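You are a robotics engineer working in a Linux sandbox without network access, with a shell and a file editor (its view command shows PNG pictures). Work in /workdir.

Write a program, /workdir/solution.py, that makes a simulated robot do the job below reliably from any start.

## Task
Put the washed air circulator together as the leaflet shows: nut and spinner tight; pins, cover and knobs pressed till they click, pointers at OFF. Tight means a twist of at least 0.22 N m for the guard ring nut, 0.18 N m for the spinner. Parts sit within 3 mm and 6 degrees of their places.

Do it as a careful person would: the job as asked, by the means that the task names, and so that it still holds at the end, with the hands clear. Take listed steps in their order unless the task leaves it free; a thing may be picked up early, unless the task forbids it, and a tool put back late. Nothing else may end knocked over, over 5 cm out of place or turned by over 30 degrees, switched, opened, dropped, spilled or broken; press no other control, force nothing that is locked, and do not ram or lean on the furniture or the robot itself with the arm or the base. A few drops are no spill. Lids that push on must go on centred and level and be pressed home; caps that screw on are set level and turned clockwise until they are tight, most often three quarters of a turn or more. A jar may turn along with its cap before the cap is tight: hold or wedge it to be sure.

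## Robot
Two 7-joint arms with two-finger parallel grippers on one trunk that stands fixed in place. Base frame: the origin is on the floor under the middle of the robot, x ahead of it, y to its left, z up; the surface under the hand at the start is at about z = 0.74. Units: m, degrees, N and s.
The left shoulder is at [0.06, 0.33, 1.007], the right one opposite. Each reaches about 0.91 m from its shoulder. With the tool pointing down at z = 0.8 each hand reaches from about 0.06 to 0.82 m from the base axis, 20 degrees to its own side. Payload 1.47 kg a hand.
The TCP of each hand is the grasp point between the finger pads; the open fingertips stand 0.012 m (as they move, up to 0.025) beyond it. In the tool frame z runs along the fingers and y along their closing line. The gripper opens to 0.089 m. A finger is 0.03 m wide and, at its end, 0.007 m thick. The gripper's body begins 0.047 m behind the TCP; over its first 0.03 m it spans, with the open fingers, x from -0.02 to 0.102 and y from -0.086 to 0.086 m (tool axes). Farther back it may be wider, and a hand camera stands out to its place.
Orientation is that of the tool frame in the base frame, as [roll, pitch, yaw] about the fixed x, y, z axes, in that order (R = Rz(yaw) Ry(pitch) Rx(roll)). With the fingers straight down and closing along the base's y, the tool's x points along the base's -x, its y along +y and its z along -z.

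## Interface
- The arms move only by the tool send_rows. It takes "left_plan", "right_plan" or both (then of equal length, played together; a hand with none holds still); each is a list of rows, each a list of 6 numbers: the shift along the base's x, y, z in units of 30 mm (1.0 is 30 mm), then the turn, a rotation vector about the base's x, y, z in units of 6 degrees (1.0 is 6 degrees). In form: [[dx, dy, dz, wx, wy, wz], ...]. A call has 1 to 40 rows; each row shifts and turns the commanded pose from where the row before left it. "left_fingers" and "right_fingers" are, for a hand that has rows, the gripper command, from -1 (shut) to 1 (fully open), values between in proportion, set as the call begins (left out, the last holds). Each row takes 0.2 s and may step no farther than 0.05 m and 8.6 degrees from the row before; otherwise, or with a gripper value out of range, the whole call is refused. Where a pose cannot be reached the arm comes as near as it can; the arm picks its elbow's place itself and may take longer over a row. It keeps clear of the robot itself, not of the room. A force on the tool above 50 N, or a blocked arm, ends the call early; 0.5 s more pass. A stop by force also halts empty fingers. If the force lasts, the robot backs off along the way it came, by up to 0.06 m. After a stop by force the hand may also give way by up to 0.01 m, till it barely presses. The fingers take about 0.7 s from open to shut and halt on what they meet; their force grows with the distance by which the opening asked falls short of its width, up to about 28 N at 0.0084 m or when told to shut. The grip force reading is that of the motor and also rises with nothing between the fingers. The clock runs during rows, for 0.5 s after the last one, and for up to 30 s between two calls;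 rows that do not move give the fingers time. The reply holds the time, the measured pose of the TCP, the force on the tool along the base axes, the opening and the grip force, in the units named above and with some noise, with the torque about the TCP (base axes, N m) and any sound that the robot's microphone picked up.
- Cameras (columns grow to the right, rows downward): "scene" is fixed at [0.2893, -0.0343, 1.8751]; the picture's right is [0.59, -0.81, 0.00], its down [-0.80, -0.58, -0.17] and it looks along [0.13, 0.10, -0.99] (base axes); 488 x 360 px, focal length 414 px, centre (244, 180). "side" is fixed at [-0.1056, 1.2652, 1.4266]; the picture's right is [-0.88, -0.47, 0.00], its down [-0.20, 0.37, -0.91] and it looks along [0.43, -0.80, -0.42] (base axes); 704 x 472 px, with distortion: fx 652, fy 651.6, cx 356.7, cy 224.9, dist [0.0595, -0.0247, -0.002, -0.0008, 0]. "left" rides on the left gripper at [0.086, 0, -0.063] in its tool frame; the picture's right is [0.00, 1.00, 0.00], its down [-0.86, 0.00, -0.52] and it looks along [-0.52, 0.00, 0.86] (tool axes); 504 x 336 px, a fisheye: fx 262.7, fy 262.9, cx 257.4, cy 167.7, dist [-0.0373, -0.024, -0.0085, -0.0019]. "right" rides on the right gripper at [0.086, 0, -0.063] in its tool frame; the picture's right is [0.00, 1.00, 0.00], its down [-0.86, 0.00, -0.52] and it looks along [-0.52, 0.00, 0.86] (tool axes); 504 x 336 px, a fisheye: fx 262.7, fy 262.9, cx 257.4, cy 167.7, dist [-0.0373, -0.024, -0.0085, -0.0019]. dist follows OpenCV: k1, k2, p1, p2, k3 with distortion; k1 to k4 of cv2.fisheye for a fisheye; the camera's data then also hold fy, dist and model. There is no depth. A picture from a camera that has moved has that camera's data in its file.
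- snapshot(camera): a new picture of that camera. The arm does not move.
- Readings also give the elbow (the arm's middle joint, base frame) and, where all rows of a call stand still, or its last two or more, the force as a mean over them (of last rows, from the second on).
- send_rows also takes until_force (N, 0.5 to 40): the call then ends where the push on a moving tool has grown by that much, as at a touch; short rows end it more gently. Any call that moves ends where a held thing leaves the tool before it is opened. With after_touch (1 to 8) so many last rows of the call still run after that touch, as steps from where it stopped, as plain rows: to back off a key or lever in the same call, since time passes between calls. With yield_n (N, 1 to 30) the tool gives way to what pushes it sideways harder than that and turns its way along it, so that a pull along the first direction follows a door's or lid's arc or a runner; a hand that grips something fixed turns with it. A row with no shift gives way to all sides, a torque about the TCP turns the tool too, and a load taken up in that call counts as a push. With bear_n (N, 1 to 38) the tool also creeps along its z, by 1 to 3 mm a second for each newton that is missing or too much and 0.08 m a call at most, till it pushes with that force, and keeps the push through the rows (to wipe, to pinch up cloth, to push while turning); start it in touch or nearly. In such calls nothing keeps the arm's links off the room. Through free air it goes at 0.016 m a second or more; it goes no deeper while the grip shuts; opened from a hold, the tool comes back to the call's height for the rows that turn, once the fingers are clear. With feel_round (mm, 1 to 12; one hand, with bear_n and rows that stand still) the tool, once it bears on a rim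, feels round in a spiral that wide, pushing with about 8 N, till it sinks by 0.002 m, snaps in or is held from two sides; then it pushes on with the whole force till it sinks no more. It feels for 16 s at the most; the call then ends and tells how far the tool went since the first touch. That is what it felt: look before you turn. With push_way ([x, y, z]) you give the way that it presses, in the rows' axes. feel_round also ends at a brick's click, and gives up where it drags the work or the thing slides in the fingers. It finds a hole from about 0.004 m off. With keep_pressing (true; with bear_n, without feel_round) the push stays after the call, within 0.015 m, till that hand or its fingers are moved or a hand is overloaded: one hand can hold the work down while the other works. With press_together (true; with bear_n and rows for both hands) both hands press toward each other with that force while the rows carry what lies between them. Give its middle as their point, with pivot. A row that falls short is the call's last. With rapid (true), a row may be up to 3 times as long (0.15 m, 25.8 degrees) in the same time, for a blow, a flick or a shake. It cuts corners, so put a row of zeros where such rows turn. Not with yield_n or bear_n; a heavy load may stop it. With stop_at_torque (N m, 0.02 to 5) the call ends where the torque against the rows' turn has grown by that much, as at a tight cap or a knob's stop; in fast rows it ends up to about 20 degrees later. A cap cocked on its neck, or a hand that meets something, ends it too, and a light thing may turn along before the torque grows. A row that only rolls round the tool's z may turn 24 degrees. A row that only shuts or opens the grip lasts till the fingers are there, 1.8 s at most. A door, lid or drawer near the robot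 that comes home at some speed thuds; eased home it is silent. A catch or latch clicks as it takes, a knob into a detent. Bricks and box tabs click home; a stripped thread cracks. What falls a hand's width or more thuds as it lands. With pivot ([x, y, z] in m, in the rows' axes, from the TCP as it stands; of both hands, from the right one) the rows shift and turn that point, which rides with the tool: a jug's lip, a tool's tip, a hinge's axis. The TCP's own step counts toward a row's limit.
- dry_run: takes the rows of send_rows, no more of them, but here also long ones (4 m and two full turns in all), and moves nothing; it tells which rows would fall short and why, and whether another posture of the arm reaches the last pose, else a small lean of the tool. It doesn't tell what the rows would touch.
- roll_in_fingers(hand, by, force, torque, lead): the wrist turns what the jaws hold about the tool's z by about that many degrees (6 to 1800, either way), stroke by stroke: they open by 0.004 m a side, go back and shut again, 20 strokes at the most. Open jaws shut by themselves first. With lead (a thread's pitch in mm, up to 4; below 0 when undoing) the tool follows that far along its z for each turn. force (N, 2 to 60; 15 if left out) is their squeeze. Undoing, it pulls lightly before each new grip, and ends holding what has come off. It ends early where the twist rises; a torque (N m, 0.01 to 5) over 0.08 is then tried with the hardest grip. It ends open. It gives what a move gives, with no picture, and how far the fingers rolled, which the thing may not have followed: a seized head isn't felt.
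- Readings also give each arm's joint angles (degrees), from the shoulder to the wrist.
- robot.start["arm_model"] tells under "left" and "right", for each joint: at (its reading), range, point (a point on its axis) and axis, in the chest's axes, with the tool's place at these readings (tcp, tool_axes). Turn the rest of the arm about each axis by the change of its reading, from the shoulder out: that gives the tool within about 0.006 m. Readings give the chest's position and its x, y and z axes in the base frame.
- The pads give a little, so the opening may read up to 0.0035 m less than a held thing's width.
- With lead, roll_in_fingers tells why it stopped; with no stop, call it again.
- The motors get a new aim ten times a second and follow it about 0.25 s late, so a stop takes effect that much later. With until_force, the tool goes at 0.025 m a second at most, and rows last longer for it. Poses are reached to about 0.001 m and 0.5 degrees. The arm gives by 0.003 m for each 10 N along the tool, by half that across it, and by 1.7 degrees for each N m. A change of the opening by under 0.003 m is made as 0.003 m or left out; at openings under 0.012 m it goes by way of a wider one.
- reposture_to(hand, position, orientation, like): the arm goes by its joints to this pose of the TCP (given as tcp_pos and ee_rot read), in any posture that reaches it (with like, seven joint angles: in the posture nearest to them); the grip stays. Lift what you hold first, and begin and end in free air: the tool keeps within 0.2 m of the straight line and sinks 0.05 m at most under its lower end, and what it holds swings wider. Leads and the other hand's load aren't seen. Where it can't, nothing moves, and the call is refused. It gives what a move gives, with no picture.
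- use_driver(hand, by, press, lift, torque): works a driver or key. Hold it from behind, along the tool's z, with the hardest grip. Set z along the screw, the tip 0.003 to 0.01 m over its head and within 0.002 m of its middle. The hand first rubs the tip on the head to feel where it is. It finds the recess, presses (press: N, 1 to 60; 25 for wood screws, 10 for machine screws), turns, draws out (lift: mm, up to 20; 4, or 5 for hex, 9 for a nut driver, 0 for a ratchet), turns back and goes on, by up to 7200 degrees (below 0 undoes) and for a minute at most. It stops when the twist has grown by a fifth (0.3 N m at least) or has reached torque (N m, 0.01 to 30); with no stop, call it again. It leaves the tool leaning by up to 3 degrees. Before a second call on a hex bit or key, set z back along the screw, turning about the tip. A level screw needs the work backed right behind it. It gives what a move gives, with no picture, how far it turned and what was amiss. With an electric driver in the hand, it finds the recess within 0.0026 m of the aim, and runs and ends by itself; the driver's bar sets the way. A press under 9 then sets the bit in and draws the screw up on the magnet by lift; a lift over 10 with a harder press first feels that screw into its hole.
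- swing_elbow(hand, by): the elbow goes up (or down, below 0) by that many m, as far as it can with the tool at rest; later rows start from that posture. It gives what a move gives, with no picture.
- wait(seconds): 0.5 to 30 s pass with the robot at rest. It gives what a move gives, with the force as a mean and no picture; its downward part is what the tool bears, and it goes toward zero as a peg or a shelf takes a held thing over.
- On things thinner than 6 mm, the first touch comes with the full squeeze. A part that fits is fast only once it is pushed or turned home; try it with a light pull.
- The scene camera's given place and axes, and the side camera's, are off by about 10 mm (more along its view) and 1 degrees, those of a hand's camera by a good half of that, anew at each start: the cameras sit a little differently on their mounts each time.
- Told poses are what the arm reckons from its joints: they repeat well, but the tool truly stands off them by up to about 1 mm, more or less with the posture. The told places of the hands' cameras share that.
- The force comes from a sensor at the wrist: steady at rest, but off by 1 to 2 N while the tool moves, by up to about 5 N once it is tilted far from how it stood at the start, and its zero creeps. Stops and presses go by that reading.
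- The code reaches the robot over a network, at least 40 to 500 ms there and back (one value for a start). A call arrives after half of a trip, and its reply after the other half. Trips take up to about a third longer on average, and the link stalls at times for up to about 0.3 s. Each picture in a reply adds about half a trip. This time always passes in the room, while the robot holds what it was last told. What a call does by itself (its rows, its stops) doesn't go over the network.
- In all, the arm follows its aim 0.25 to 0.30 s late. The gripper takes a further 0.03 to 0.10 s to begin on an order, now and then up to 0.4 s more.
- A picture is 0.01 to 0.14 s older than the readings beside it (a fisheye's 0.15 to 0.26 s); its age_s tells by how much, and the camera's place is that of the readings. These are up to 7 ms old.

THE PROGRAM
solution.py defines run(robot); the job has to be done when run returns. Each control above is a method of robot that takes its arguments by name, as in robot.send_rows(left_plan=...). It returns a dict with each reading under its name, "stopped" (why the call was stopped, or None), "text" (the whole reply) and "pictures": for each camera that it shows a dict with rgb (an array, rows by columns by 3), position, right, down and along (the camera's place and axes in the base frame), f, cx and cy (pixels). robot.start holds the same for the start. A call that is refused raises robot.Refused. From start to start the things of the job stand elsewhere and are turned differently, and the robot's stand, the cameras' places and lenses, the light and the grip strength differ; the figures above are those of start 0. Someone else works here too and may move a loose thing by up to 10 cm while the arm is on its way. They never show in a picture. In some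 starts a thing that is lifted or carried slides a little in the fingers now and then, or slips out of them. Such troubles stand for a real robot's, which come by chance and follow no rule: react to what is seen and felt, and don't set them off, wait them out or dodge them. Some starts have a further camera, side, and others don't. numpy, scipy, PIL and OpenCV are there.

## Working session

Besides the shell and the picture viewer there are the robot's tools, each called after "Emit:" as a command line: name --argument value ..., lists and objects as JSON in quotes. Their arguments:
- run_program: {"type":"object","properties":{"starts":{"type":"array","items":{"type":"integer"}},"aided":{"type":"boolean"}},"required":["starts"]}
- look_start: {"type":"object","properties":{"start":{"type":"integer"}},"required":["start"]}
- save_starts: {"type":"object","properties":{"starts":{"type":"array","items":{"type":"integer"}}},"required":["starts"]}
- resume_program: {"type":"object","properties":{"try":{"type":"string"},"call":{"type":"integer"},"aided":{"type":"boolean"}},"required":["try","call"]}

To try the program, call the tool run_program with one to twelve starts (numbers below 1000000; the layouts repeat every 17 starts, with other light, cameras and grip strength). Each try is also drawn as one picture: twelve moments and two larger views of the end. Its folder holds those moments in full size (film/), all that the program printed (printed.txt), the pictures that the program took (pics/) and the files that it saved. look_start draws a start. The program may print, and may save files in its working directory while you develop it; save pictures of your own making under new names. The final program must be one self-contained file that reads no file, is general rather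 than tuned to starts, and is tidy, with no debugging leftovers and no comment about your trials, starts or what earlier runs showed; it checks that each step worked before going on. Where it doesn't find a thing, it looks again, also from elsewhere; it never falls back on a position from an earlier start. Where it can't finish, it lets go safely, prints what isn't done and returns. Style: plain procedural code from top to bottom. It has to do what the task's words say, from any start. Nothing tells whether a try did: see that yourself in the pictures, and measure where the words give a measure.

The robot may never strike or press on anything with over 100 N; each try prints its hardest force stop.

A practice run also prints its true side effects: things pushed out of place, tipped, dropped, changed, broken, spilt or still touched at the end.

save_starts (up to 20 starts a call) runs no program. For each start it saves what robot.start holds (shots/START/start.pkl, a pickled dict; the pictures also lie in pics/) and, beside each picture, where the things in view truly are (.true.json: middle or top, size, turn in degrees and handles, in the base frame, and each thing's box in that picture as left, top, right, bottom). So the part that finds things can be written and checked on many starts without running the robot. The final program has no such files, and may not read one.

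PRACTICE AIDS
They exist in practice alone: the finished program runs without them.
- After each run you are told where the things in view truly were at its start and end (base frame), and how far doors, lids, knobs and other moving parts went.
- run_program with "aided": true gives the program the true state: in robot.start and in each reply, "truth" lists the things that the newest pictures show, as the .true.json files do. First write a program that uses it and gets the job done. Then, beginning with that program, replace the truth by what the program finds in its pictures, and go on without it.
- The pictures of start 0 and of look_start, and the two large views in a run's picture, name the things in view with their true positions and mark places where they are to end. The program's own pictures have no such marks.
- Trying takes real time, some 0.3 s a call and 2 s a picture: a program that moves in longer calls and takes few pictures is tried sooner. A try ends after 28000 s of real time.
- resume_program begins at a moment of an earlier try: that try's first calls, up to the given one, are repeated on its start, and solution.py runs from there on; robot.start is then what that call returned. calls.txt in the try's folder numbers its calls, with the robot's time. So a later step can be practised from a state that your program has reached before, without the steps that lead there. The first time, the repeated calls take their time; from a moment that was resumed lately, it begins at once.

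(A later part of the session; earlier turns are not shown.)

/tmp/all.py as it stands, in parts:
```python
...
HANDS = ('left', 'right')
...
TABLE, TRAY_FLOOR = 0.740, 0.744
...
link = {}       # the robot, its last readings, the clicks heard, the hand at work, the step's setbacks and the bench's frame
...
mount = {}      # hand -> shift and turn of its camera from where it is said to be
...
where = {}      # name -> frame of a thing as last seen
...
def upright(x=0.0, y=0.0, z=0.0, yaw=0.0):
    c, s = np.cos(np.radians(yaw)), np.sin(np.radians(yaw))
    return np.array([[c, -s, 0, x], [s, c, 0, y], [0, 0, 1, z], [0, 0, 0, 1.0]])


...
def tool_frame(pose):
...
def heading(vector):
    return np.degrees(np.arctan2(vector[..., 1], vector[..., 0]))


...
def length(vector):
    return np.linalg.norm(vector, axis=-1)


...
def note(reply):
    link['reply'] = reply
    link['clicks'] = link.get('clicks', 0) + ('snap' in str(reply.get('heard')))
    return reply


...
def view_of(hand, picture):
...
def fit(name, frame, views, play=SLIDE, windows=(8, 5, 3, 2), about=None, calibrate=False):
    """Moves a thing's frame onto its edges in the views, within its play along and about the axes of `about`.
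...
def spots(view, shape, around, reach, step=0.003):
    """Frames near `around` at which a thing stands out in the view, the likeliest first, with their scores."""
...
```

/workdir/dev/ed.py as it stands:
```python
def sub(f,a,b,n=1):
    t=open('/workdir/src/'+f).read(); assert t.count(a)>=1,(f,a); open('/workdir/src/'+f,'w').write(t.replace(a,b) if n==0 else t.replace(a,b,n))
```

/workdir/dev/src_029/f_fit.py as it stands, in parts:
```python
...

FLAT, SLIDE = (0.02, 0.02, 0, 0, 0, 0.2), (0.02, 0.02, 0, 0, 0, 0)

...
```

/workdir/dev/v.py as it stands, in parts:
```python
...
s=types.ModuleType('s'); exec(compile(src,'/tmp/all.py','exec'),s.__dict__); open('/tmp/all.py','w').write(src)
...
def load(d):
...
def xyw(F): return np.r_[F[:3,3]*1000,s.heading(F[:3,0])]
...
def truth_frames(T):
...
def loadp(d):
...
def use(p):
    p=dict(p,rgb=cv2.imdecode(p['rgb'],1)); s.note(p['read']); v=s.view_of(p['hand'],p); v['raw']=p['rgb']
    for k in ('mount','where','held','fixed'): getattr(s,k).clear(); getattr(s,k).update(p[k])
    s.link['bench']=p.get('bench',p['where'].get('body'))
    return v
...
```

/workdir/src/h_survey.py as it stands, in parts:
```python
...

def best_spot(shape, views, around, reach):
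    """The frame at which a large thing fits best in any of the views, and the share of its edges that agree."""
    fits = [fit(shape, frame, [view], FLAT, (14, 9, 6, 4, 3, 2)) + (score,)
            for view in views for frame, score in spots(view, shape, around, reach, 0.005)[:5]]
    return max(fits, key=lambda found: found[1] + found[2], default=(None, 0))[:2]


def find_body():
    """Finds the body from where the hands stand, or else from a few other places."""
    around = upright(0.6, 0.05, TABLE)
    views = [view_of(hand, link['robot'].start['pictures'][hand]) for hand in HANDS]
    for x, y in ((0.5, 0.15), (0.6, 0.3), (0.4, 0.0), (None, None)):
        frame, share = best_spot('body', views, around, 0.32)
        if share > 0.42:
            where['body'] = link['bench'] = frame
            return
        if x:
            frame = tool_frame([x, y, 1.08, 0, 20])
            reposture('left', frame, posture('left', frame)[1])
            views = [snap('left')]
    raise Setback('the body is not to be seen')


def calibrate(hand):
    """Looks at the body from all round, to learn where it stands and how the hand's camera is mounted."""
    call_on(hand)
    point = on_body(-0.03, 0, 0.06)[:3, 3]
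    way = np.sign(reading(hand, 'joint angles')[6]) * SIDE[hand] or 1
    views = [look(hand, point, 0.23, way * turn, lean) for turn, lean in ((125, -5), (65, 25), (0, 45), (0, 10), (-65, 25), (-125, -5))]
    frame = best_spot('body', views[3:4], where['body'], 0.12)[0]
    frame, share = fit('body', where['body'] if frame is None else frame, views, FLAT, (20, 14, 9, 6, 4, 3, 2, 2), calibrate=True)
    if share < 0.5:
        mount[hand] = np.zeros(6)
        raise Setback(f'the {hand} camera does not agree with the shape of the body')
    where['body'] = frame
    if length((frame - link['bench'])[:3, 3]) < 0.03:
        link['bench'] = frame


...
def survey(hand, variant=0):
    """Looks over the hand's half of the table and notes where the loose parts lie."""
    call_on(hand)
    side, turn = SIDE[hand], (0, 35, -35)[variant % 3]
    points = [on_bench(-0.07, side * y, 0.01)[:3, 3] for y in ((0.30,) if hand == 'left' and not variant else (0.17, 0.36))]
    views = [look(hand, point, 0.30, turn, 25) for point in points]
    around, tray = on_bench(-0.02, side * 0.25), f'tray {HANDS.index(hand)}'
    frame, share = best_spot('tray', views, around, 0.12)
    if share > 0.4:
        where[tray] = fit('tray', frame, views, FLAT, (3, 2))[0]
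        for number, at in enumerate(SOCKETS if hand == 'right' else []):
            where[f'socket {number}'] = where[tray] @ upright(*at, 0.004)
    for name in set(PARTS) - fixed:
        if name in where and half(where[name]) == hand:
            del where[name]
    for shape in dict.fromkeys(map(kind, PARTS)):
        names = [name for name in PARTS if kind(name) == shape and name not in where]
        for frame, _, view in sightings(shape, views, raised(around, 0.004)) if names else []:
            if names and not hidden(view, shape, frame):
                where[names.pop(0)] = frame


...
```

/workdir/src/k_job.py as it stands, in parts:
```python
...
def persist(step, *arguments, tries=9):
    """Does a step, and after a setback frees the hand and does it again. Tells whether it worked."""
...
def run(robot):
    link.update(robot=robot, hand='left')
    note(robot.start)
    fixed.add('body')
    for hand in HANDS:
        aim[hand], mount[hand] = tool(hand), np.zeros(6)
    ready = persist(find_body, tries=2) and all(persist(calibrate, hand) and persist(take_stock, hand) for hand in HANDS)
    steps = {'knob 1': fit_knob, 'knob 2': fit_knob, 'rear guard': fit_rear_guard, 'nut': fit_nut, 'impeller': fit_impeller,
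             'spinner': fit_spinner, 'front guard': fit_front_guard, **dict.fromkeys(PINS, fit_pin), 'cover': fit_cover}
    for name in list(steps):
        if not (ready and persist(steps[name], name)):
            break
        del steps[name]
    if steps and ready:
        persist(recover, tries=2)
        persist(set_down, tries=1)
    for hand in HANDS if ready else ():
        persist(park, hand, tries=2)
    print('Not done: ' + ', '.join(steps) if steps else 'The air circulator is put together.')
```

View /tmp/a.png

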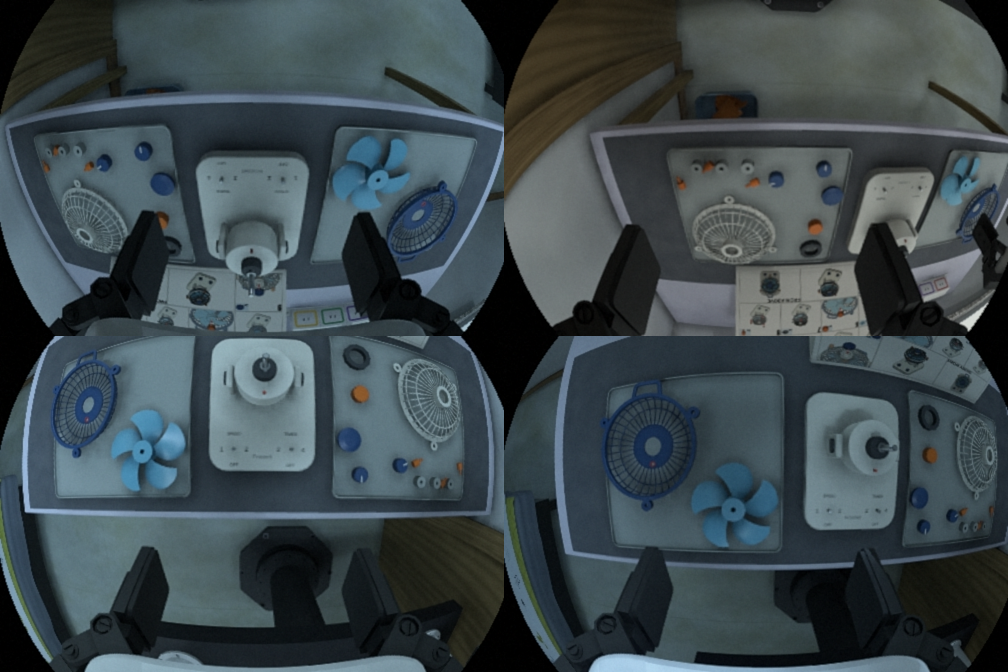

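```bash
cd /workdir/dev; cat > t64.py <<'EOF'
from v import *
st=pickle.load(open('/workdir/shots/39/start.pkl','rb'))
P=loadp('30:39')
s.link['robot']=types.SimpleNamespace(start=st); s.note(st)
for h in s.HANDS: s.mount[h]=np.zeros(6)
V=[s.view_of(h,st['pictures'][h]) for h in s.HANDS]+[use(P[k]) for k in sorted(P)]
around=s.upright(0.6,0.05,s.TABLE)
for v in V:
    for f,score in s.spots(v,'body',around,0.32,0.005)[:3]:
        g,q=s.fit('body',f,[v],s.FLAT,(14,9,6,4,3,2))
        g2,q2=s.fit('body',f,[v],(0.02,0.02,0.01,0.02,0.02,0.2),(14,9,6,4,3,2))
        print(v['hand'],xyw(f),'%.2f'%score,xyw(g),'%.2f'%q,'|',xyw(g2),'%.2f'%q2)
EOF
python t64.py; ls /workdir/shots | tr '\n' ' '
```

```text
left [655. 135. 740.   0.] 0.50 [659.8  135.81 740.     1.93] 0.34 | [670.98 135.51 729.47  -0.58] 0.70
left [730. 145. 740.   0.] 0.46 [751.3  143.36 740.     3.1 ] 0.18 | [763.9  130.57 720.83  -2.79] 0.41
left [540. 210. 740.   0.] 0.43 [558.89 211.12 740.   -27.04] 0.16 | [552.59 218.04 749.29 -21.33] 0.17
right [ 365. -175.  740.    0.] 0.51 [ 369.81 -164.68  740.     10.59] 0.16 | [ 337.63 -163.73  781.01    1.14] 0.25
right [550. 150. 740.   0.] 0.45 [533.39 136.42 740.    -4.8 ] 0.16 | [547.16 150.04 725.94 -10.68] 0.22
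right [ 750. -130.  740.    0.] 0.44 [ 737.36 -130.56  740.      0.82] 0.24 | [ 737.14 -131.43  737.12    0.29] 0.32
left [670. 140. 740.   0.] 0.63 [671.99 140.91 740.    -0.08] 0.46 | [671.66 141.71 730.21  -0.46] 0.78
left [680. 220. 740.   0.] 0.54 [677.01 219.92 740.    -6.81] 0.13 | [674.34 202.55 776.39  -0.55] 0.21
left [670.  65. 740.   0.] 0.43 [672.03  64.62 740.     0.03] 0.13 | [665.73  64.91 752.19  -8.02] 0.15
left [670. 150. 740.   0.] 0.64 [670.76 146.12 740.    -2.93] 0.37 | [671.13 143.1  729.52  -0.48] 0.86
left [670. 260. 740.   0.] 0.42 [683.27 258.87 740.    -8.73] 0.12 | [682.29 271.62 810.17   9.09] 0.13
left [825.  65. 740.   0.] 0.39 [819.42  69.28 740.   -12.77] 0.33 | [806.85  58.55 765.32 -24.59] 0.34
0 1 10 11 12 13 14 15 16 2 3 39 4 5 6 7 8 9 
```

```bash
cd /workdir/dev; python - <<'EOF'
from ed import sub
sub('f_fit.py', "FLAT, SLIDE = (0.02, 0.02, 0, 0, 0, 0.2), (0.02, 0.02, 0, 0, 0, 0)",
 "LOOSE, FLAT, SLIDE = (0.02, 0.02, 0.01, 0.02, 0.02, 0.2), (0.02, 0.02, 0, 0, 0, 0.2), (0.02, 0.02, 0, 0, 0, 0)")
sub('h_survey.py', '''    """The frame at which a large thing fits best in any of the views, and the share of its edges that agree."""
    fits = [fit(shape, frame, [view], FLAT, (14, 9, 6, 4, 3, 2)) + (score,)
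            for view in views for frame, score in spots(view, shape, around, reach, 0.005)[:5]]
    return max(fits, key=lambda found: found[1] + found[2], default=(None, 0))[:2]
''', '''    """Where on the table a large thing fits best in any of the views, and the share of its edges that agree."""
    fits = [fit(shape, frame, [view], play, (14, 9, 6, 4, 3, 2)) + (score,)
            for view in views for frame, score in spots(view, shape, around, reach, 0.005)[:8]]
    frame, share, _ = max(fits, key=lambda found: found[1] + found[2], default=(around, 0, 0))
    return upright(*frame[:2, 3], TABLE, heading(frame[:3, 0])), share
''')
sub('h_survey.py', "def best_spot(shape, views, around, reach):", "def best_spot(shape, views, around, reach, play):")
sub('h_survey.py', '''    around = upright(0.6, 0.05, TABLE)
    views = [view_of(hand, link['robot'].start['pictures'][hand]) for hand in HANDS]
    for x, y in ((0.5, 0.15), (0.6, 0.3), (0.4, 0.0), (None, None)):
        frame, share = best_spot('body', views, around, 0.32)
        if share > 0.42:
            where['body'] = link['bench'] = frame
            return
        if x:
            frame = tool_frame([x, y, 1.08, 0, 20])
''', '''    views = [view_of(hand, link['robot'].start['pictures'][hand]) for hand in HANDS]
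    for place in ((0.5, 0.15), (0.6, 0.3), (0.42, 0.25), (0.62, 0.15), None):
        frame, share = best_spot('body', views, upright(0.6, 0.05, TABLE), 0.32, LOOSE)
        if share > 0.55:
            where['body'] = link['bench'] = frame
            return
        if place:
            frame = tool_frame([*place, 1.08, 0, 20])
''')
sub('h_survey.py', """    frame = best_spot('body', views[3:4], where['body'], 0.12)[0]
    frame, share = fit('body', where['body'] if frame is None else frame, views,""", """    frame = best_spot('body', views[3:4], where['body'], 0.12, LOOSE)[0]
    frame, share = fit('body', frame, views,""")
sub('h_survey.py', "best_spot('tray', views, around, 0.12)", "best_spot('tray', views, around, 0.12, FLAT)")
sub('k_job.py', "persist(find_body, tries=2)", "persist(find_body, tries=1)")
EOF
cat > t65.py <<'EOF'
from v import *
for S in map(int,sys.argv[1:]):
    st=pickle.load(open(f'/workdir/shots/{S}/start.pkl','rb')); s.link['robot']=types.SimpleNamespace(start=st); s.note(st)
    for h in s.HANDS: s.mount[h]=np.zeros(6)
    T=json.load(open(f'/workdir/shots/{S}/pics/000_scene.true.json')); T=T if isinstance(T,list) else T['things']
    B=[F for k,F,t in truth_frames(T) if k=='body'][0]
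    V=[s.view_of(h,st['pictures'][h]) for h in s.HANDS]; out=[]; wrong=0
    for v in V:
        best=(0,0,0)
        for i,(f,score) in enumerate(s.spots(v,'body',s.upright(0.6,0.05,s.TABLE),0.32,0.005)[:8]):
            g,q=s.fit('body',f,[v],s.LOOSE,(14,9,6,4,3,2)); e=s.length((g-B)[:2,3])
            if e<0.025: best=max(best,(q,i,e*1000))
            else: wrong=max(wrong,q)
        out.append('%.2f#%d e%.0f'%best)
    print(S,*out,'w%.2f'%wrong,'b%.0f'%np.median(V[0]['rgb']),end=' | ',flush=True)
EOF
```

```text
(no output)
```

Emit:
save_starts --starts '[900,901,902,903,904,905,906,907,908,909,910,911,912,913,914,915,916,917,918,919]'

```text
shots/900: start.pkl, pics/000_scene.true.json, pics/000_right.true.json, pics/000_left.true.json, pics/000_side.true.json
shots/901: start.pkl, pics/000_scene.true.json, pics/000_right.true.json, pics/000_left.true.json, pics/000_side.true.json
shots/902: start.pkl, pics/000_scene.true.json, pics/000_right.true.json, pics/000_left.true.json, pics/000_side.true.json
shots/903: start.pkl, pics/000_scene.true.json, pics/000_right.true.json, pics/000_left.true.json, pics/000_side.true.json
shots/904: start.pkl, pics/000_scene.true.json, pics/000_right.true.json, pics/000_left.true.json, pics/000_side.true.json
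shots/905: start.pkl, pics/000_scene.true.json, pics/000_right.true.json, pics/000_left.true.json, pics/000_side.true.json
shots/906: start.pkl, pics/000_scene.true.json, pics/000_right.true.json, pics/000_left.true.json, pics/000_side.true.json
shots/907: start.pkl, pics/000_scene.true.json, pics/000_right.true.json, pics/000_left.true.json, pics/000_side.true.json
shots/908: start.pkl, pics/000_scene.true.json, pics/000_right.true.json, pics/000_left.true.json, pics/000_side.true.json
shots/909: start.pkl, pics/000_scene.true.json, pics/000_right.true.json, pics/000_left.true.json, pics/000_side.true.json
shots/910: start.pkl, pics/000_scene.true.json, pics/000_right.true.json, pics/000_left.true.json, pics/000_side.true.json
shots/911: start.pkl, pics/000_scene.true.json, pics/000_right.true.json, pics/000_left.true.json, pics/000_side.true.json
shots/912: start.pkl, pics/000_scene.true.json, pics/000_right.true.json, pics/000_left.true.json, pics/000_side.true.json
shots/913: start.pkl, pics/000_scene.true.json, pics/000_right.true.json, pics/000_left.true.json, pics/000_side.true.json
shots/914: start.pkl, pics/000_scene.true.json, pics/000_right.true.json, pics/000_left.true.json, pics/000_side.true.json
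shots/915: start.pkl, pics/000_scene.true.json, pics/000_right.true.json, pics/000_left.true.json, pics/000_side.true.json
shots/916: start.pkl, pics/000_scene.true.json, pics/000_right.true.json, pics/000_left.true.json, pics/000_side.true.json
shots/917: start.pkl, pics/000_scene.true.json, pics/000_right.true.json, pics/000_left.true.json, pics/000_side.true.json
shots/918: start.pkl, pics/000_scene.true.json, pics/000_right.true.json, pics/000_left.true.json, pics/000_side.true.json
shots/919: start.pkl, pics/000_scene.true.json, pics/000_right.true.json, pics/000_left.true.json, pics/000_side.true.json
```

Emit:
save_starts --starts '[920,921,922,923,924,925,926,927,928,929,930,931,932,933,934,935,936,937,938,939]'

```text
shots/920: start.pkl, pics/000_scene.true.json, pics/000_right.true.json, pics/000_left.true.json, pics/000_side.true.json
shots/921: start.pkl, pics/000_scene.true.json, pics/000_right.true.json, pics/000_left.true.json, pics/000_side.true.json
shots/922: start.pkl, pics/000_scene.true.json, pics/000_right.true.json, pics/000_left.true.json, pics/000_side.true.json
shots/923: start.pkl, pics/000_scene.true.json, pics/000_right.true.json, pics/000_left.true.json, pics/000_side.true.json
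shots/924: start.pkl, pics/000_scene.true.json, pics/000_right.true.json, pics/000_left.true.json, pics/000_side.true.json
shots/925: start.pkl, pics/000_scene.true.json, pics/000_right.true.json, pics/000_left.true.json, pics/000_side.true.json
shots/926: start.pkl, pics/000_scene.true.json, pics/000_right.true.json, pics/000_left.true.json, pics/000_side.true.json
shots/927: start.pkl, pics/000_scene.true.json, pics/000_right.true.json, pics/000_left.true.json, pics/000_side.true.json
shots/928: start.pkl, pics/000_scene.true.json, pics/000_right.true.json, pics/000_left.true.json, pics/000_side.true.json
shots/929: start.pkl, pics/000_scene.true.json, pics/000_right.true.json, pics/000_left.true.json, pics/000_side.true.json
shots/930: start.pkl, pics/000_scene.true.json, pics/000_right.true.json, pics/000_left.true.json, pics/000_side.true.json
shots/931: start.pkl, pics/000_scene.true.json, pics/000_right.true.json, pics/000_left.true.json, pics/000_side.true.json
shots/932: start.pkl, pics/000_scene.true.json, pics/000_right.true.json, pics/000_left.true.json, pics/000_side.true.json
shots/933: start.pkl, pics/000_scene.true.json, pics/000_right.true.json, pics/000_left.true.json, pics/000_side.true.json
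shots/934: start.pkl, pics/000_scene.true.json, pics/000_right.true.json, pics/000_left.true.json, pics/000_side.true.json
shots/935: start.pkl, pics/000_scene.true.json, pics/000_right.true.json, pics/000_left.true.json, pics/000_side.true.json
shots/936: start.pkl, pics/000_scene.true.json, pics/000_right.true.json, pics/000_left.true.json, pics/000_side.true.json
shots/937: start.pkl, pics/000_scene.true.json, pics/000_right.true.json, pics/000_left.true.json, pics/000_side.true.json
shots/938: start.pkl, pics/000_scene.true.json, pics/000_right.true.json, pics/000_left.true.json, pics/000_side.true.json
shots/939: start.pkl, pics/000_scene.true.json, pics/000_right.true.json, pics/000_left.true.json, pics/000_side.true.json
```

```bash
cd /workdir/dev; export OMP_NUM_THREADS=1; (python t65.py $(seq 900 919) > /tmp/a.txt 2>&1 & python t65.py $(seq 920 939) 39 > /tmp/b.txt 2>&1; wait); cat /tmp/a.txt /tmp/b.txt
```

```text
900 0.92#0 e6 0.92#0 e10 w0.45 b75 | 901 0.81#0 e5 0.97#0 e4 w0.54 b121 | 902 0.91#0 e6 0.86#0 e11 w0.57 b97 | 903 0.89#0 e12 0.77#0 e12 w0.49 b97 | 904 0.82#0 e4 0.86#0 e2 w0.52 b92 | 905 0.88#0 e3 0.71#0 e14 w0.54 b129 | 906 0.94#0 e7 0.00#0 e0 w0.63 b98 | 907 0.90#0 e8 0.87#6 e4 w0.47 b84 | 908 0.96#0 e2 0.92#0 e5 w0.45 b95 | 909 0.91#0 e2 0.83#0 e16 w0.56 b117 | 910 0.85#0 e4 0.00#0 e0 w0.65 b106 | 911 0.82#0 e15 0.71#0 e7 w0.40 b120 | 912 0.83#0 e6 0.89#0 e4 w0.45 b109 | 913 0.73#0 e4 0.73#0 e16 w0.45 b91 | 914 0.87#0 e5 0.81#0 e3 w0.54 b110 | 915 0.93#0 e6 0.00#0 e0 w0.48 b110 | 916 0.81#0 e9 0.00#0 e0 w0.50 b108 | 917 0.92#1 e9 0.87#0 e8 w0.39 b89 | 918 0.83#0 e3 0.76#0 e12 w0.55 b111 | 919 0.98#0 e3 0.00#0 e0 w0.55 b98 | 920 0.96#0 e8 0.84#0 e4 w0.64 b102 | 921 0.78#0 e6 0.82#2 e8 w0.66 b100 | 922 0.90#0 e8 0.85#0 e12 w0.47 b129 | 923 0.87#0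 e8 0.71#0 e12 w0.51 b90 | 924 0.81#0 e16 0.66#2 e10 w0.43 b104 | 925 0.93#0 e4 0.91#0 e13 w0.48 b119 | 926 0.82#0 e9 0.86#0 e14 w0.54 b113 | 927 0.89#0 e2 0.00#0 e0 w0.69 b84 | 928 0.89#0 e3 0.78#0 e5 w0.41 b102 | 929 0.85#0 e5 0.84#1 e8 w0.48 b102 | 930 0.89#0 e3 0.67#0 e6 w0.43 b158 | 931 0.88#0 e14 0.79#0 e9 w0.48 b76 | 932 0.87#0 e3 0.00#0 e0 w0.47 b119 | 933 0.86#0 e4 0.00#0 e0 w0.53 b106 | 934 0.89#0 e2 0.79#0 e6 w0.65 b97 | 935 0.90#0 e7 0.00#0 e0 w0.54 b108 | 936 0.85#0 e9 0.74#6 e16 w0.40 b90 | 937 0.96#0 e9 0.88#0 e11 w0.69 b103 | 938 0.88#2 e7 0.85#0 e5 w0.60 b98 | 939 0.94#0 e9 0.91#0 e13 w0.48 b110 | 39 0.70#0 e5 0.00#0 e0 w0.46 b77 | 
```

```bash
cd /workdir; grep -n -B7 -A3 "REFUSED send" runs/030_start34/log.txt | cut -c1-200; awk '/> fit_rear_guard/{n++} n==2' runs/030_start34/log.txt | grep -v "fit body" | grep -A14 "> pick" | cut -c1-170 | grep -v "send l 2"; grep -B3 "! grasp" runs/030_start34/log.txt | cut -c1-170
```

```text
1-   0.0 #0  > calibrate left
2:   0.0 #0   REFUSED send_rows 0 0 from [-60. -49.  45. 120.  33.  98. 158.] row 1 steps farther than a row can; nothing moved
3-   0.0 #0   ! calibrate Refused('row 1 steps farther than a row can; nothing moved')
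4-   0.0 #0  > recover
5-   0.0 #0  > calibrate left
 427.3 #275     > pick left rear guard
 429.6 #276      . send l 1 {'left_fingers': -0.5045045045045046} (0.4483 0.1743 0.9230 s-70 l29) F [-0.02, -0.13, -0.14] Tz -0.03 o 0.0217 q3 -2 q7 -86 q5 39 q6 39 ey 0.
 434.1 #278      . repo l 0  (0.3902 0.5669 0.9458 s43 l-0) F [0.0, 0.2, -0.3] Tz 0.01 o 0.0217 q3 -2 q7 8 q5 -0 q6 59 ey 0.331  
 436.1 #279      . send l 6  (0.3906 0.5664 0.8467 s44 l0) F [-0.3, 0.1, 0.0] Tz 0.01 o 0.0217 q3 -3 q7 8 q5 -0 q6 41 ey 0.357  
 436.1 #280      fit rear guard moved [0.5 0.2 0. ] share 0.83 err [ 1.5 -0.5  0.5] true [0.453, 0.505, 0.764] yaw -92.0/-92 tilt 0/0
 436.1 #280      fit rear guard moved [0.5 0.6 0. ] share 0.61 err [1.5 0.4 0.5] true [0.453, 0.505, 0.764] yaw -92.0/-85 tilt 0/0
 436.1 #280      fit rear guard moved [0.5 0.2 0. ] share 0.84 err [ 1.5 -0.5  0.5] true [0.453, 0.505, 0.764] yaw -92.0/-92 tilt 0/0
 436.1 #280      fit rear guard moved [0.5 0.5 0. ] share 0.64 err [1.4 0.4 0.5] true [0.453, 0.505, 0.764] yaw -92.0/-85 tilt 0/0
 436.1 #280      fit rear guard moved [0.5 0.4 0. ] share 0.53 err [ 1.4 -0.6  0.5] true [0.453, 0.505, 0.764] yaw -92.0/-96 tilt 0/0
 436.1 #280      fit rear guard moved [0.5 0.6 0. ] share 0.62 err [1.4 0.3 0.5] true [0.453, 0.505, 0.764] yaw -92.0/-86 tilt 0/0
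 436.1 #280      fit rear guard moved [0.5 0.4 0. ] share 0.56 err [ 1.4 -0.8  0.5] true [0.453, 0.505, 0.764] yaw -92.0/-99 tilt 0/0
 436.1 #280      > grasp left rear guard 0.0075
 439.1 #281       . send l 5 {'until_force': 6} (0.3913 0.5674 0.8222 s43 l-0) F [0.08, 0.09, -0.29] Tz 0.02 o 0.0217 q3 -3 q7 7 q5 0 q6 37 ey 0.368  
--
 531.9 #337     > pick left nut
 533.7 #338      . send l 1 {'left_fingers': 0.39639639639639634} (0.4423 0.1888 0.9873 s-71 l37) F [-0.4, -0.39, -0.65] Tz 0.0 o 0.0616 q3 -1 q7 -91 q5 44 q6 50 ey 0.340
 536.6 #339      . repo l 0  (0.5452 -0.0305 0.9339 s-45 l-0) F [-0.4, -0.2, -0.7] Tz 0.01 o 0.0616 q3 -0 q7 -9 q5 0 q6 67 ey 0.221  
 538.8 #340      . send l 6  (0.5450 -0.0297 0.8139 s-45 l0) F [-0.3, 0.0, -0.6] Tz 0.01 o 0.0616 q3 0 q7 -9 q5 -0 q6 51 ey 0.204  
 538.8 #341      fit nut moved [-0.8 -0.7  0. ] share 0.66 err [-0.4 -1.1  0. ] true [0.545, -0.03, 0.751] yaw -90.0/-90 tilt 0/0
 538.8 #341      > grasp left nut 0.049
 541.4 #342       . send l 5 {'until_force': 6} (0.5456 -0.0313 0.7917 s-45 l0) F [-0.64, -0.16, -0.87] Tz 0.01 o 0.0616 q3 0 q7 -8 q5 -0 q6 48 ey 0.199  
 551.0 #349       . send l 1 {'left_fingers': -1.0} (0.5446 -0.0311 0.7691 s-45 l0) F [-0.46, -0.3, -0.47] Tz 0.01 o 0.0483 q3 0 q7 -8 q5 -0 q6 46 ey 0.195  
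 551.0 #349      > regard left
--
 786.2 #442     > pick left impeller
 788.3 #443      . send l 1 {'left_fingers': 0.12612612612612617} (0.4084 0.1212 0.9864 s19 l37) F [-0.72, -0.05, -0.56] Tz -0.01 o 0.0498 q3 3 q7 91 q5 -44 q6 49 ey 0.37
 791.4 #444      . repo l 0  (0.3671 0.3397 0.9098 s0 l0) F [-0.4, 0.1, -0.5] Tz 0.02 o 0.0498 q3 0 q7 -2 q5 -0 q6 55 ey 0.327  
 793.3 #445      . send l 5  (0.3660 0.3394 0.8298 s-0 l-0) F [-0.5, 0.0, -0.1] Tz 0.01 o 0.0498 q3 -0 q7 -2 q5 0 q6 37 ey 0.329  
 793.3 #446      fit impeller moved [-1.1  0.8  0. ] share 0.96 err [ 0.1 -0.6  0. ] true [0.369, 0.341, 0.757] yaw -90.0/-90 tilt 0/0
 793.3 #446      > grasp left impeller 0.038
 796.0 #447       . send l 5 {'until_force': 6} (0.3660 0.3402 0.8072 s-0 l-0) F [-0.48, 0.05, -0.61] Tz 0.02 o 0.0498 q3 -0 q7 -2 q5 -0 q6 32 ey 0.330  
 806.5 #455       . send l 1 {'left_fingers': -1.0} (0.3655 0.3406 0.7849 s-0 l0) F [-0.49, 0.2, -0.27] Tz 0.01 o 0.038 q3 -0 q7 -2 q5 -0 q6 26 ey 0.330  
--
 883.3 #505     > pick left spinner
 885.3 #506      . send l 1 {'left_fingers': -0.05405405405405406} (0.4414 0.1893 0.9866 s-70 l37) F [-0.12, -0.1, -0.48] Tz -0.03 o 0.0426 q3 -1 q7 -91 q5 44 q6 50 ey 0.
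 888.5 #507      . repo l 0  (0.4637 -0.0452 0.9281 s-30 l0) F [-0.1, 0.2, -0.6] Tz 0.01 o 0.0426 q3 1 q7 13 q5 -0 q6 61 ey 0.237  
 890.6 #508      . send l 6  (0.4630 -0.0447 0.8180 s-30 l-0) F [0.0, 0.0, -0.6] Tz 0.01 o 0.0426 q3 1 q7 13 q5 -1 q6 46 ey 0.212  
 890.6 #509      fit spinner moved [-0.5 -1.2  0. ] share 0.92 err [-0.1 -1.2  0. ] true [0.463, -0.045, 0.753] yaw -95.0/-90 tilt 0/0
 890.6 #509      > grasp left spinner 0.029
 893.3 #510       . send l 5 {'until_force': 6} (0.4630 -0.0466 0.7950 s-30 l-0) F [0.15, 0.13, -0.5] Tz 0.02 o 0.0426 q3 1 q7 13 q5 -1 q6 43 ey 0.205  
 903.4 #518       . send l 1 {'left_fingers': -1.0} (0.4626 -0.0464 0.7726 s-30 l-0) F [0.1, -0.01, -0.34] Tz 0.01 o 0.03 q3 1 q7 13 q5 -1 q6 40 ey 0.199  
--
1142.3 #614     > pick right front guard
1144.4 #615      . send r 1 {'right_fingers': 0.26126126126126126} (0.4636 0.0858 0.9868 s95 l37) F [1.24, -0.51, 1.67] Tz 0.11 o 0.0559 q3 2 q7 -86 q5 44 q6 46 ey -0.275
1148.1 #616      . repo r 0  (0.4923 -0.2031 0.8572 s-30 l-0) F [1.4, 0.0, 1.2] Tz 0.01 o 0.0559 q3 1 q7 47 q5 0 q6 45 ey -0.308  
1149.4 #617      . send r 2  (0.4924 -0.2028 0.8574 s-30 l-0) F [1.6, 0.0, 1.5] Tz 0.01 o 0.0559 q3 1 q7 46 q5 0 q6 45 ey -0.308  
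1149.4 #618      fit front guard moved [ 0.2 -0.   0. ] share 0.90 err [0.2 0.2 0. ] true [0.483, -0.203, 0.771] yaw -90.0/-90 tilt 0/0
1149.4 #618      fit front guard moved [ 0.2 -0.   0. ] share 0.90 err [0.2 0.2 0. ] true [0.483, -0.203, 0.771] yaw -90.0/-90 tilt 0/0
1149.4 #618      fit front guard moved [0.1 0.1 0. ] share 0.46 err [0.2 1.4 0. ] true [0.483, -0.203, 0.771] yaw -90.0/-97 tilt 0/0
1149.4 #618      fit front guard moved [0.2 0.1 0. ] share 0.48 err [ 0.3 -0.8  0. ] true [0.483, -0.203, 0.771] yaw -90.0/-83 tilt 0/0
1149.4 #618      fit front guard moved [0.1 0.1 0. ] share 0.45 err [0.2 1.4 0. ] true [0.483, -0.203, 0.771] yaw -90.0/-97 tilt 0/0
1149.4 #618      fit front guard moved [0.  0.1 0. ] share 0.40 err [ 0.3 -1.8  0. ] true [0.483, -0.203, 0.771] yaw -90.0/-77 tilt 0/0
1149.4 #618      fit front guard moved [0.  0.1 0. ] share 0.36 err [0.2 1.9 0. ] true [0.483, -0.203, 0.771] yaw -90.0/-100 tilt 0/0
1149.4 #618      > grasp right front guard 0.0412
1152.6 #619       . send r 5 {'until_force': 6} (0.4914 -0.2025 0.8335 s-30 l0) F [1.24, -0.24, 1.41] Tz 0.01 o 0.0559 q3 1 q7 47 q5 -0 q6 40 ey -0.305  
1153.9 #620       . send r 2  (0.4925 -0.2029 0.8299 s-30 l0) F [1.4, -0.3, 1.3] Tz 0.01 o 0.0559 q3 1 q7 47 q5 -0 q6 40 ey -0.304  
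1155.1 #621       . send r 2  (0.4921 -0.2029 0.8258 s-30 l0) F [1.3, -0.5, 1.4] Tz 0.01 o 0.0559 q3 1 q7 47 q5 -1 q6 39 ey -0.304  
--
1299.5 #709    > pick right pin 1
1302.5 #710     . send r 1 {'right_fingers': -0.5045045045045046} (0.4729 -0.1608 0.8227 s22 l30) F [1.37, -0.41, 1.33] Tz 0.08 o 0.022 q3 -2 q7 5 q5 -6 q6 -10 ey -0.304 
1304.8 #711     . repo r 0  (0.4929 -0.1423 0.8167 s-9 l57) F [1.9, -0.6, 1.1] Tz 0.03 o 0.022 q3 -1 q7 -2 q5 61 q6 -55 ey -0.172  
1305.8 #712     . repo r 0  (0.4927 -0.1420 0.8166 s-9 l57) F [1.8, -0.3, 1.1] Tz 0.0 o 0.022 q3 -1 q7 -2 q5 61 q6 -55 ey -0.171  
1307.1 #713     . send r 2  (0.4927 -0.1420 0.8167 s-9 l57) F [1.7, -0.3, 1.1] Tz 0.0 o 0.022 q3 -1 q7 -2 q5 61 q6 -55 ey -0.171  
1307.1 #714     fit pin 1 moved [-0.9  0.6  0. ] share 0.89 err [-1.  0.  0.] true [0.514, -0.145, 0.751] yaw 153.0/172 tilt 91/90
1307.1 #714     > grasp right pin 1 0.014
1309.8 #715      . send r 5 {'until_force': 6} (0.4914 -0.1420 0.7943 s-8 l57) F [1.58, -0.44, 1.09] Tz 0.02 o 0.022 q3 -1 q7 2 q5 57 q6 -57 ey -0.162  
1311.1 #716      . send r 2  (0.4913 -0.1421 0.7900 s-8 l57) F [1.7, -0.2, 1.0] Tz 0.0 o 0.022 q3 -1 q7 2 q5 56 q6 -57 ey -0.160  
1312.3 #717      . send r 2  (0.4910 -0.1417 0.7865 s-8 l57) F [1.5, -0.5, 1.1] Tz 0.04 o 0.022 q3 -1 q7 3 q5 56 q6 -58 ey -0.158  
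1313.5 #718      . send r 2  (0.4920 -0.1427 0.7823 s-8 l57) F [1.7, -0.2, 1.1] Tz 0.0 o 0.022 q3 -1 q7 4 q5 55 q6 -58 ey -0.156  
1314.8 #719      . send r 2  (0.4920 -0.1418 0.7778 s-8 l57) F [1.9, -0.4, 1.1] Tz 0.03 o 0.022 q3 -1 q7 4 q5 55 q6 -58 ey -0.154  
1316.0 #720      . send r 2  (0.4918 -0.1423 0.7744 s-8 l57) F [1.9, -0.3, 1.0] Tz 0.01 o 0.022 q3 -1 q7 5 q5 55 q6 -58 ey -0.152  
1317.3 #721      . send r 2  (0.4918 -0.1421 0.7717 s-8 l57) F [1.5, -0.4, 1.2] Tz 0.04 o 0.022 q3 -1 q7 5 q5 55 q6 -59 ey -0.151  
1319.0 #722      . send r 1 {'right_fingers': -1.0} (0.4917 -0.1422 0.7717 s-8 l57) F [1.67, -0.42, 1.25] Tz 0.04 o 0.0137 q3 -1 q7 5 q5 55 q6 -59 ey -0.151  
--
1378.6 #761    > pick right pin 1
1380.9 #762     . send r 1 {'right_fingers': -0.5045045045045046} (0.4636 0.0872 0.9867 s95 l37) F [1.72, 0.12, 1.66] Tz 0.15 o 0.022 q3 4 q7 -85 q5 44 q6 46 ey -0.275  
1386.0 #763     . repo r 0  (0.3503 -0.1318 0.9138 s-75 l0) F [1.9, 0.5, 1.3] Tz 0.01 o 0.022 q3 0 q7 109 q5 0 q6 54 ey -0.355  
1388.0 #764     . send r 5  (0.3168 -0.1540 0.8351 s-75 l0) F [1.8, 0.3, 1.0] Tz 0.01 o 0.022 q3 1 q7 110 q5 0 q6 38 ey -0.350  
1388.0 #765     fit pin 1 moved [0.  0.1 0. ] share 0.83 err [0.2 0.3 0.5] true [0.32, -0.165, 0.76] yaw 30.0/-90 tilt 0/0
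1388.0 #765     > grasp right pin 1 0.014
1390.8 #766      . send r 5 {'until_force': 6} (0.3176 -0.1542 0.8109 s-75 l-0) F [1.86, 0.22, 1.39] Tz 0.01 o 0.022 q3 1 q7 109 q5 1 q6 33 ey -0.337  
1392.0 #767      . send r 2  (0.3175 -0.1540 0.8071 s-75 l-0) F [1.9, 0.2, 1.2] Tz 0.01 o 0.022 q3 1 q7 109 q5 1 q6 32 ey -0.334  
1393.2 #768      . send r 2  (0.3177 -0.1539 0.8032 s-75 l-0) F [2.0, 0.3, 1.5] Tz 0.01 o 0.022 q3 1 q7 109 q5 1 q6 31 ey -0.332  
1394.5 #769      . send r 2  (0.3177 -0.1541 0.7990 s-75 l-0) F [1.9, 0.2, 1.1] Tz 0.0 o 0.022 q3 1 q7 109 q5 1 q6 30 ey -0.330  
1395.8 #770      . send r 2  (0.3168 -0.1536 0.7947 s-75 l-0) F [1.8, 0.4, 1.2] Tz 0.01 o 0.022 q3 2 q7 109 q5 1 q6 29 ey -0.327  
1397.0 #771      . send r 2  (0.3180 -0.1549 0.7914 s-75 l-0) F [1.8, 0.2, 1.4] Tz 0.01 o 0.022 q3 1 q7 109 q5 1 q6 28 ey -0.325  
1398.2 #772      . send r 2  (0.3171 -0.1535 0.7895 s-75 l-0) F [1.9, 0.3, 1.5] Tz 0.01 o 0.022 q3 2 q7 109 q5 1 q6 27 ey -0.324  
1399.7 #773      . send r 1 {'right_fingers': -1.0} (0.3172 -0.1536 0.7884 s-75 l-0) F [1.82, 0.39, 1.52] Tz 0.02 o 0.0137 q3 2 q7 109 q5 1 q6 27 ey -0.323  
1399.7 #773     > regard right
--
1569.5 #883    > pick right pin 2
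1572.5 #884     . send r 1 {'right_fingers': -0.5045045045045046} (0.4751 -0.0950 0.8235 s29 l30) F [1.8, 0.04, 1.46] Tz 0.09 o 0.022 q3 -1 q7 1 q5 -0 q6 -8 ey -0.284  
1574.4 #885     . repo r 0  (0.5005 -0.0810 0.8179 s29 l52) F [1.7, -0.4, 1.6] Tz 0.14 o 0.022 q3 -1 q7 0 q5 1 q6 -49 ey -0.242  
1575.7 #886     . send r 2  (0.5006 -0.0809 0.8179 s29 l52) F [1.8, 0.0, 1.8] Tz 0.11 o 0.022 q3 -1 q7 0 q5 2 q6 -50 ey -0.240  
1575.7 #887     fit pin 2 moved [-0.5 -0.   0. ] share 0.76 err [-0.1  0.   0. ] true [0.517, -0.072, 0.751] yaw -64.0/-151 tilt 91/90
1575.7 #887     > grasp right pin 2 0.014
1578.4 #888      . send r 5 {'until_force': 6} (0.4999 -0.0813 0.7946 s29 l52) F [1.84, -0.27, 1.57] Tz 0.16 o 0.022 q3 -1 q7 0 q5 0 q6 -53 ey -0.232  
1579.7 #889      . send r 2  (0.5001 -0.0813 0.7906 s29 l52) F [2.0, -0.4, 1.5] Tz 0.17 o 0.022 q3 -1 q7 0 q5 0 q6 -54 ey -0.230  
1580.9 #890      . send r 2  (0.5005 -0.0814 0.7865 s29 l52) F [1.9, -0.1, 1.5] Tz 0.12 o 0.022 q3 -1 q7 0 q5 0 q6 -54 ey -0.228  
1582.2 #891      . send r 2  (0.5004 -0.0814 0.7824 s29 l52) F [1.8, -0.2, 1.7] Tz 0.13 o 0.022 q3 -1 q7 0 q5 0 q6 -55 ey -0.226  
1583.4 #892      . send r 2  (0.5002 -0.0814 0.7789 s29 l52) F [1.6, -0.2, 1.5] Tz 0.12 o 0.022 q3 -1 q7 0 q5 0 q6 -56 ey -0.225  
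1584.7 #893      . send r 2  (0.5005 -0.0812 0.7751 s29 l52) F [1.8, -0.4, 1.5] Tz 0.14 o 0.022 q3 -1 q7 0 q5 0 q6 -56 ey -0.223  
1585.9 #894      . send r 2  (0.5002 -0.0811 0.7729 s29 l52) F [1.6, -0.2, 1.2] Tz 0.12 o 0.022 q3 -1 q7 0 q5 0 q6 -56 ey -0.222  
1587.2 #895      . send r 1 {'right_fingers': -1.0} (0.5002 -0.0812 0.7729 s29 l52) F [1.72, -0.15, 1.49] Tz 0.12 o 0.0137 q3 -1 q7 0 q5 0 q6 -56 ey -0.222  
1587.2 #895     > regard right
--
1641.0 #930    > pick right pin 2
1643.3 #931     . send r 1 {'right_fingers': -0.5045045045045046} (0.4064 0.1357 0.9867 s5 l37) F [1.83, 0.05, 1.6] Tz 0.01 o 0.022 q3 -4 q7 85 q5 -44 q6 46 ey -0.246  
1645.5 #932     . repo r 0  (0.3733 -0.1162 0.9542 s-75 l0) F [1.7, 0.3, 1.7] Tz 0.0 o 0.022 q3 -0 q7 110 q5 -0 q6 60 ey -0.349  
1647.5 #933     . send r 6  (0.3180 -0.1530 0.8343 s-75 l-0) F [1.9, 0.6, 1.9] Tz 0.01 o 0.022 q3 1 q7 109 q5 1 q6 38 ey -0.349  
1647.5 #934     fit pin 2 moved [ 0.  -0.1  0. ] share 0.81 err [ 0.2 -0.3  0.5] true [0.321, -0.164, 0.76] yaw 4.0/-90 tilt 0/0
1647.5 #934     > grasp right pin 2 0.014
1650.2 #935      . send r 5 {'until_force': 6} (0.3184 -0.1538 0.8111 s-75 l-0) F [1.7, 0.64, 1.66] Tz 0.02 o 0.022 q3 1 q7 108 q5 1 q6 33 ey -0.336  
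1651.5 #936      . send r 2  (0.3186 -0.1539 0.8071 s-75 l-0) F [1.7, 0.4, 1.8] Tz 0.01 o 0.022 q3 1 q7 108 q5 1 q6 32 ey -0.334  
1652.8 #937      . send r 2  (0.3185 -0.1540 0.8028 s-75 l-0) F [1.8, 0.8, 2.0] Tz 0.01 o 0.022 q3 1 q7 108 q5 1 q6 31 ey -0.331  
1654.0 #938      . send r 2  (0.3179 -0.1533 0.7998 s-75 l-0) F [1.7, 0.6, 2.0] Tz 0.01 o 0.022 q3 1 q7 109 q5 1 q6 30 ey -0.330  
1655.3 #939      . send r 2  (0.3190 -0.1534 0.7953 s-75 l-0) F [1.6, 0.6, 1.7] Tz 0.01 o 0.022 q3 1 q7 108 q5 1 q6 29 ey -0.327  
1656.6 #940      . send r 2  (0.3182 -0.1531 0.7913 s-75 l-0) F [1.8, 0.5, 1.7] Tz 0.01 o 0.022 q3 1 q7 109 q5 1 q6 28 ey -0.324  
1657.8 #941      . send r 2  (0.3178 -0.1542 0.7891 s-75 l-0) F [1.6, 0.7, 1.9] Tz 0.02 o 0.022 q3 1 q7 108 q5 1 q6 28 ey -0.323  
1659.1 #942      . send r 1 {'right_fingers': -1.0} (0.3179 -0.1541 0.7892 s-75 l-0) F [1.69, 0.5, 1.76] Tz 0.02 o 0.0137 q3 1 q7 108 q5 1 q6 28 ey -0.323  
1659.1 #942     > regard right
--
1858.5 #1070    > pick right pin 3
1861.3 #1071     . send r 1 {'right_fingers': -0.5045045045045046} (0.4761 -0.0946 0.8235 s30 l30) F [1.87, 0.24, 1.77] Tz 0.05 o 0.022 q3 -0 q7 2 q5 -3 q6 -8 ey -0.285  
1863.2 #1072     . repo r 0  (0.5000 -0.0795 0.8174 s30 l52) F [1.8, -0.2, 1.9] Tz 0.12 o 0.022 q3 1 q7 -1 q5 0 q6 -49 ey -0.247  
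1864.4 #1073     . send r 2  (0.5011 -0.0800 0.8186 s30 l52) F [2.0, -0.1, 1.3] Tz 0.12 o 0.022 q3 1 q7 -1 q5 1 q6 -50 ey -0.246  
1864.4 #1074     fit pin 3 moved [-0.4 -0.4  0. ] share 0.78 err [-0.4 -0.7  0. ] true [0.517, -0.07, 0.751] yaw -61.0/-151 tilt 91/90
1864.4 #1074     > grasp right pin 3 0.014
1867.2 #1075      . send r 5 {'until_force': 6} (0.4991 -0.0804 0.7951 s29 l52) F [1.99, -0.07, 1.71] Tz 0.1 o 0.022 q3 1 q7 -1 q5 1 q6 -53 ey -0.235  
1868.4 #1076      . send r 2  (0.4999 -0.0806 0.7910 s29 l52) F [2.0, -0.2, 1.9] Tz 0.13 o 0.022 q3 1 q7 -1 q5 1 q6 -54 ey -0.234  
1869.7 #1077      . send r 2  (0.5003 -0.0797 0.7869 s29 l52) F [1.8, 0.1, 1.8] Tz 0.1 o 0.022 q3 1 q7 -1 q5 1 q6 -54 ey -0.231  
1870.9 #1078      . send r 2  (0.4990 -0.0794 0.7826 s29 l52) F [1.7, -0.2, 1.8] Tz 0.12 o 0.022 q3 1 q7 -1 q5 1 q6 -55 ey -0.229  
1872.2 #1079      . send r 2  (0.5000 -0.0809 0.7784 s29 l52) F [1.8, 0.2, 1.7] Tz 0.09 o 0.022 q3 1 q7 -1 q5 1 q6 -56 ey -0.229  
1873.6 #1080      . send r 2  (0.5001 -0.0801 0.7746 s29 l52) F [2.2, 0.1, 1.9] Tz 0.12 o 0.022 q3 1 q7 -1 q5 1 q6 -56 ey -0.226  
1874.8 #1081      . send r 2  (0.4989 -0.0797 0.7733 s29 l52) F [2.1, 0.2, 2.1] Tz 0.1 o 0.022 q3 1 q7 -1 q5 1 q6 -56 ey -0.226  
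1876.1 #1082      . send r 2  (0.5001 -0.0801 0.7722 s29 l52) F [2.0, 0.5, 1.8] Tz 0.07 o 0.022 q3 1 q7 -1 q5 1 q6 -56 ey -0.226  
1877.5 #1083      . send r 1 {'right_fingers': -1.0} (0.5000 -0.0801 0.7722 s29 l52) F [2.13, 0.24, 1.88] Tz 0.11 o 0.0137 q3 1 q7 -1 q5 1 q6 -56 ey -0.226  
--
1930.9 #1118    > pick right pin 3
1933.1 #1119     . send r 1 {'right_fingers': -0.5045045045045046} (0.4064 0.1368 0.9866 s5 l37) F [2.18, 0.51, 1.58] Tz -0.03 o 0.0217 q3 0 q7 85 q5 -44 q6 47 ey -0.247 
1935.7 #1120     . repo r 0  (0.3924 -0.1244 0.9463 s-45 l16) F [1.8, 0.4, 1.4] Tz -0.07 o 0.0217 q3 2 q7 95 q5 -18 q6 57 ey -0.344  
1937.7 #1121     . send r 6  (0.3243 -0.1657 0.8365 s-45 l16) F [2.0, 0.9, 1.9] Tz -0.08 o 0.0217 q3 4 q7 104 q5 -24 q6 39 ey -0.351  
1937.7 #1122     fit pin 3 moved [0.  0.1 0. ] share 0.89 err [-0.  -0.2  0.5] true [0.321, -0.163, 0.76] yaw -34.0/-90 tilt 0/0
1937.7 #1122     > grasp right pin 3 0.014
1941.3 #1123      . send r 5 {'until_force': 6} (0.3245 -0.1682 0.8134 s-45 l16) F [2.07, 0.93, 1.64] Tz -0.08 o 0.0217 q3 5 q7 107 q5 -27 q6 34 ey -0.337  
1942.5 #1124      . send r 2  (0.3242 -0.1671 0.8099 s-45 l16) F [2.0, 0.8, 1.6] Tz -0.08 o 0.0217 q3 5 q7 107 q5 -28 q6 33 ey -0.334  
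1943.8 #1125      . send r 2  (0.3248 -0.1658 0.8057 s-45 l16) F [2.1, 0.8, 1.6] Tz -0.08 o 0.0217 q3 5 q7 108 q5 -28 q6 32 ey -0.331  
1945.0 #1126      . send r 2  (0.3232 -0.1667 0.8015 s-45 l16) F [2.2, 0.9, 1.6] Tz -0.09 o 0.0217 q3 6 q7 109 q5 -29 q6 32 ey -0.329  
1946.3 #1127      . send r 2  (0.3243 -0.1668 0.7975 s-45 l16) F [2.0, 0.7, 2.0] Tz -0.08 o 0.0217 q3 6 q7 110 q5 -30 q6 31 ey -0.326  
1947.5 #1128      . send r 2  (0.3246 -0.1661 0.7935 s-45 l16) F [2.0, 0.9, 1.5] Tz -0.08 o 0.0217 q3 6 q7 111 q5 -31 q6 30 ey -0.323  
1948.8 #1129      . send r 2  (0.3245 -0.1662 0.7917 s-45 l16) F [2.0, 0.6, 1.5] Tz -0.08 o 0.0217 q3 6 q7 111 q5 -32 q6 30 ey -0.322  
1950.1 #1130      . send r 1 {'right_fingers': -1.0} (0.3244 -0.1663 0.7917 s-45 l16) F [1.95, 0.67, 1.57] Tz -0.09 o 0.0137 q3 6 q7 111 q5 -32 q6 30 ey -0.322  
1950.1 #1130     > regard right
--
2068.2 #1208     > pick left cover
2070.5 #1209      . send l 1 {'left_fingers': 0.23873873873873874} (0.4415 0.1898 0.9863 s-71 l37) F [-0.48, 0.07, -0.51] Tz -0.01 o 0.0547 q3 -1 q7 -91 q5 44 q6 50 ey 0.
2074.5 #1211      . repo l 0  (0.3995 -0.0296 0.9918 s-75 l0) F [-0.8, 0.3, -0.7] Tz 0.0 o 0.0547 q3 8 q7 -28 q5 -0 q6 68 ey 0.280  
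2076.9 #1212      . send l 8  (0.3998 -0.0279 0.8212 s-75 l0) F [-0.6, 0.3, -0.2] Tz 0.01 o 0.0547 q3 2 q7 -28 q5 -1 q6 41 ey 0.235  
2076.9 #1213      fit cover moved [-0.3 -1.1  0. ] share 0.90 err [ 0.1 -0.7  0. ] true [0.399, -0.029, 0.753] yaw -90.0/-90 tilt 0/0
2076.9 #1213      > grasp left cover 0.042
2079.7 #1214       . send l 5 {'until_force': 6} (0.3990 -0.0293 0.7985 s-75 l0) F [-0.5, 0.41, -0.42] Tz 0.0 o 0.0547 q3 2 q7 -28 q5 -1 q6 38 ey 0.226  
 403.7 #261       . send l 2  (0.4308 0.4119 0.8025 s-30 l0) F [-0.6, -0.4, 2.6] Tz 0.01 o 0.0217 q3 -4 q7 -43 q5 0 q6 32 ey 0.342  
 405.0 #262       . send l 2  (0.4311 0.4118 0.8016 s-30 l0) F [-0.2, -0.7, 3.4] Tz 0.0 o 0.022 q3 -4 q7 -43 q5 0 q6 32 ey 0.342  
 406.2 #263       . send l 1 {'left_fingers': -1.0} (0.4302 0.4121 0.8002 s-30 l0) F [-0.12, -0.04, 1.59] Tz 0.03 o 0.0 q3 -4 q7 -43 q5 0 q6 31 ey 0.342  
 406.2 #263       ! grasp Setback('the fingers did not close on the rear guard')
```

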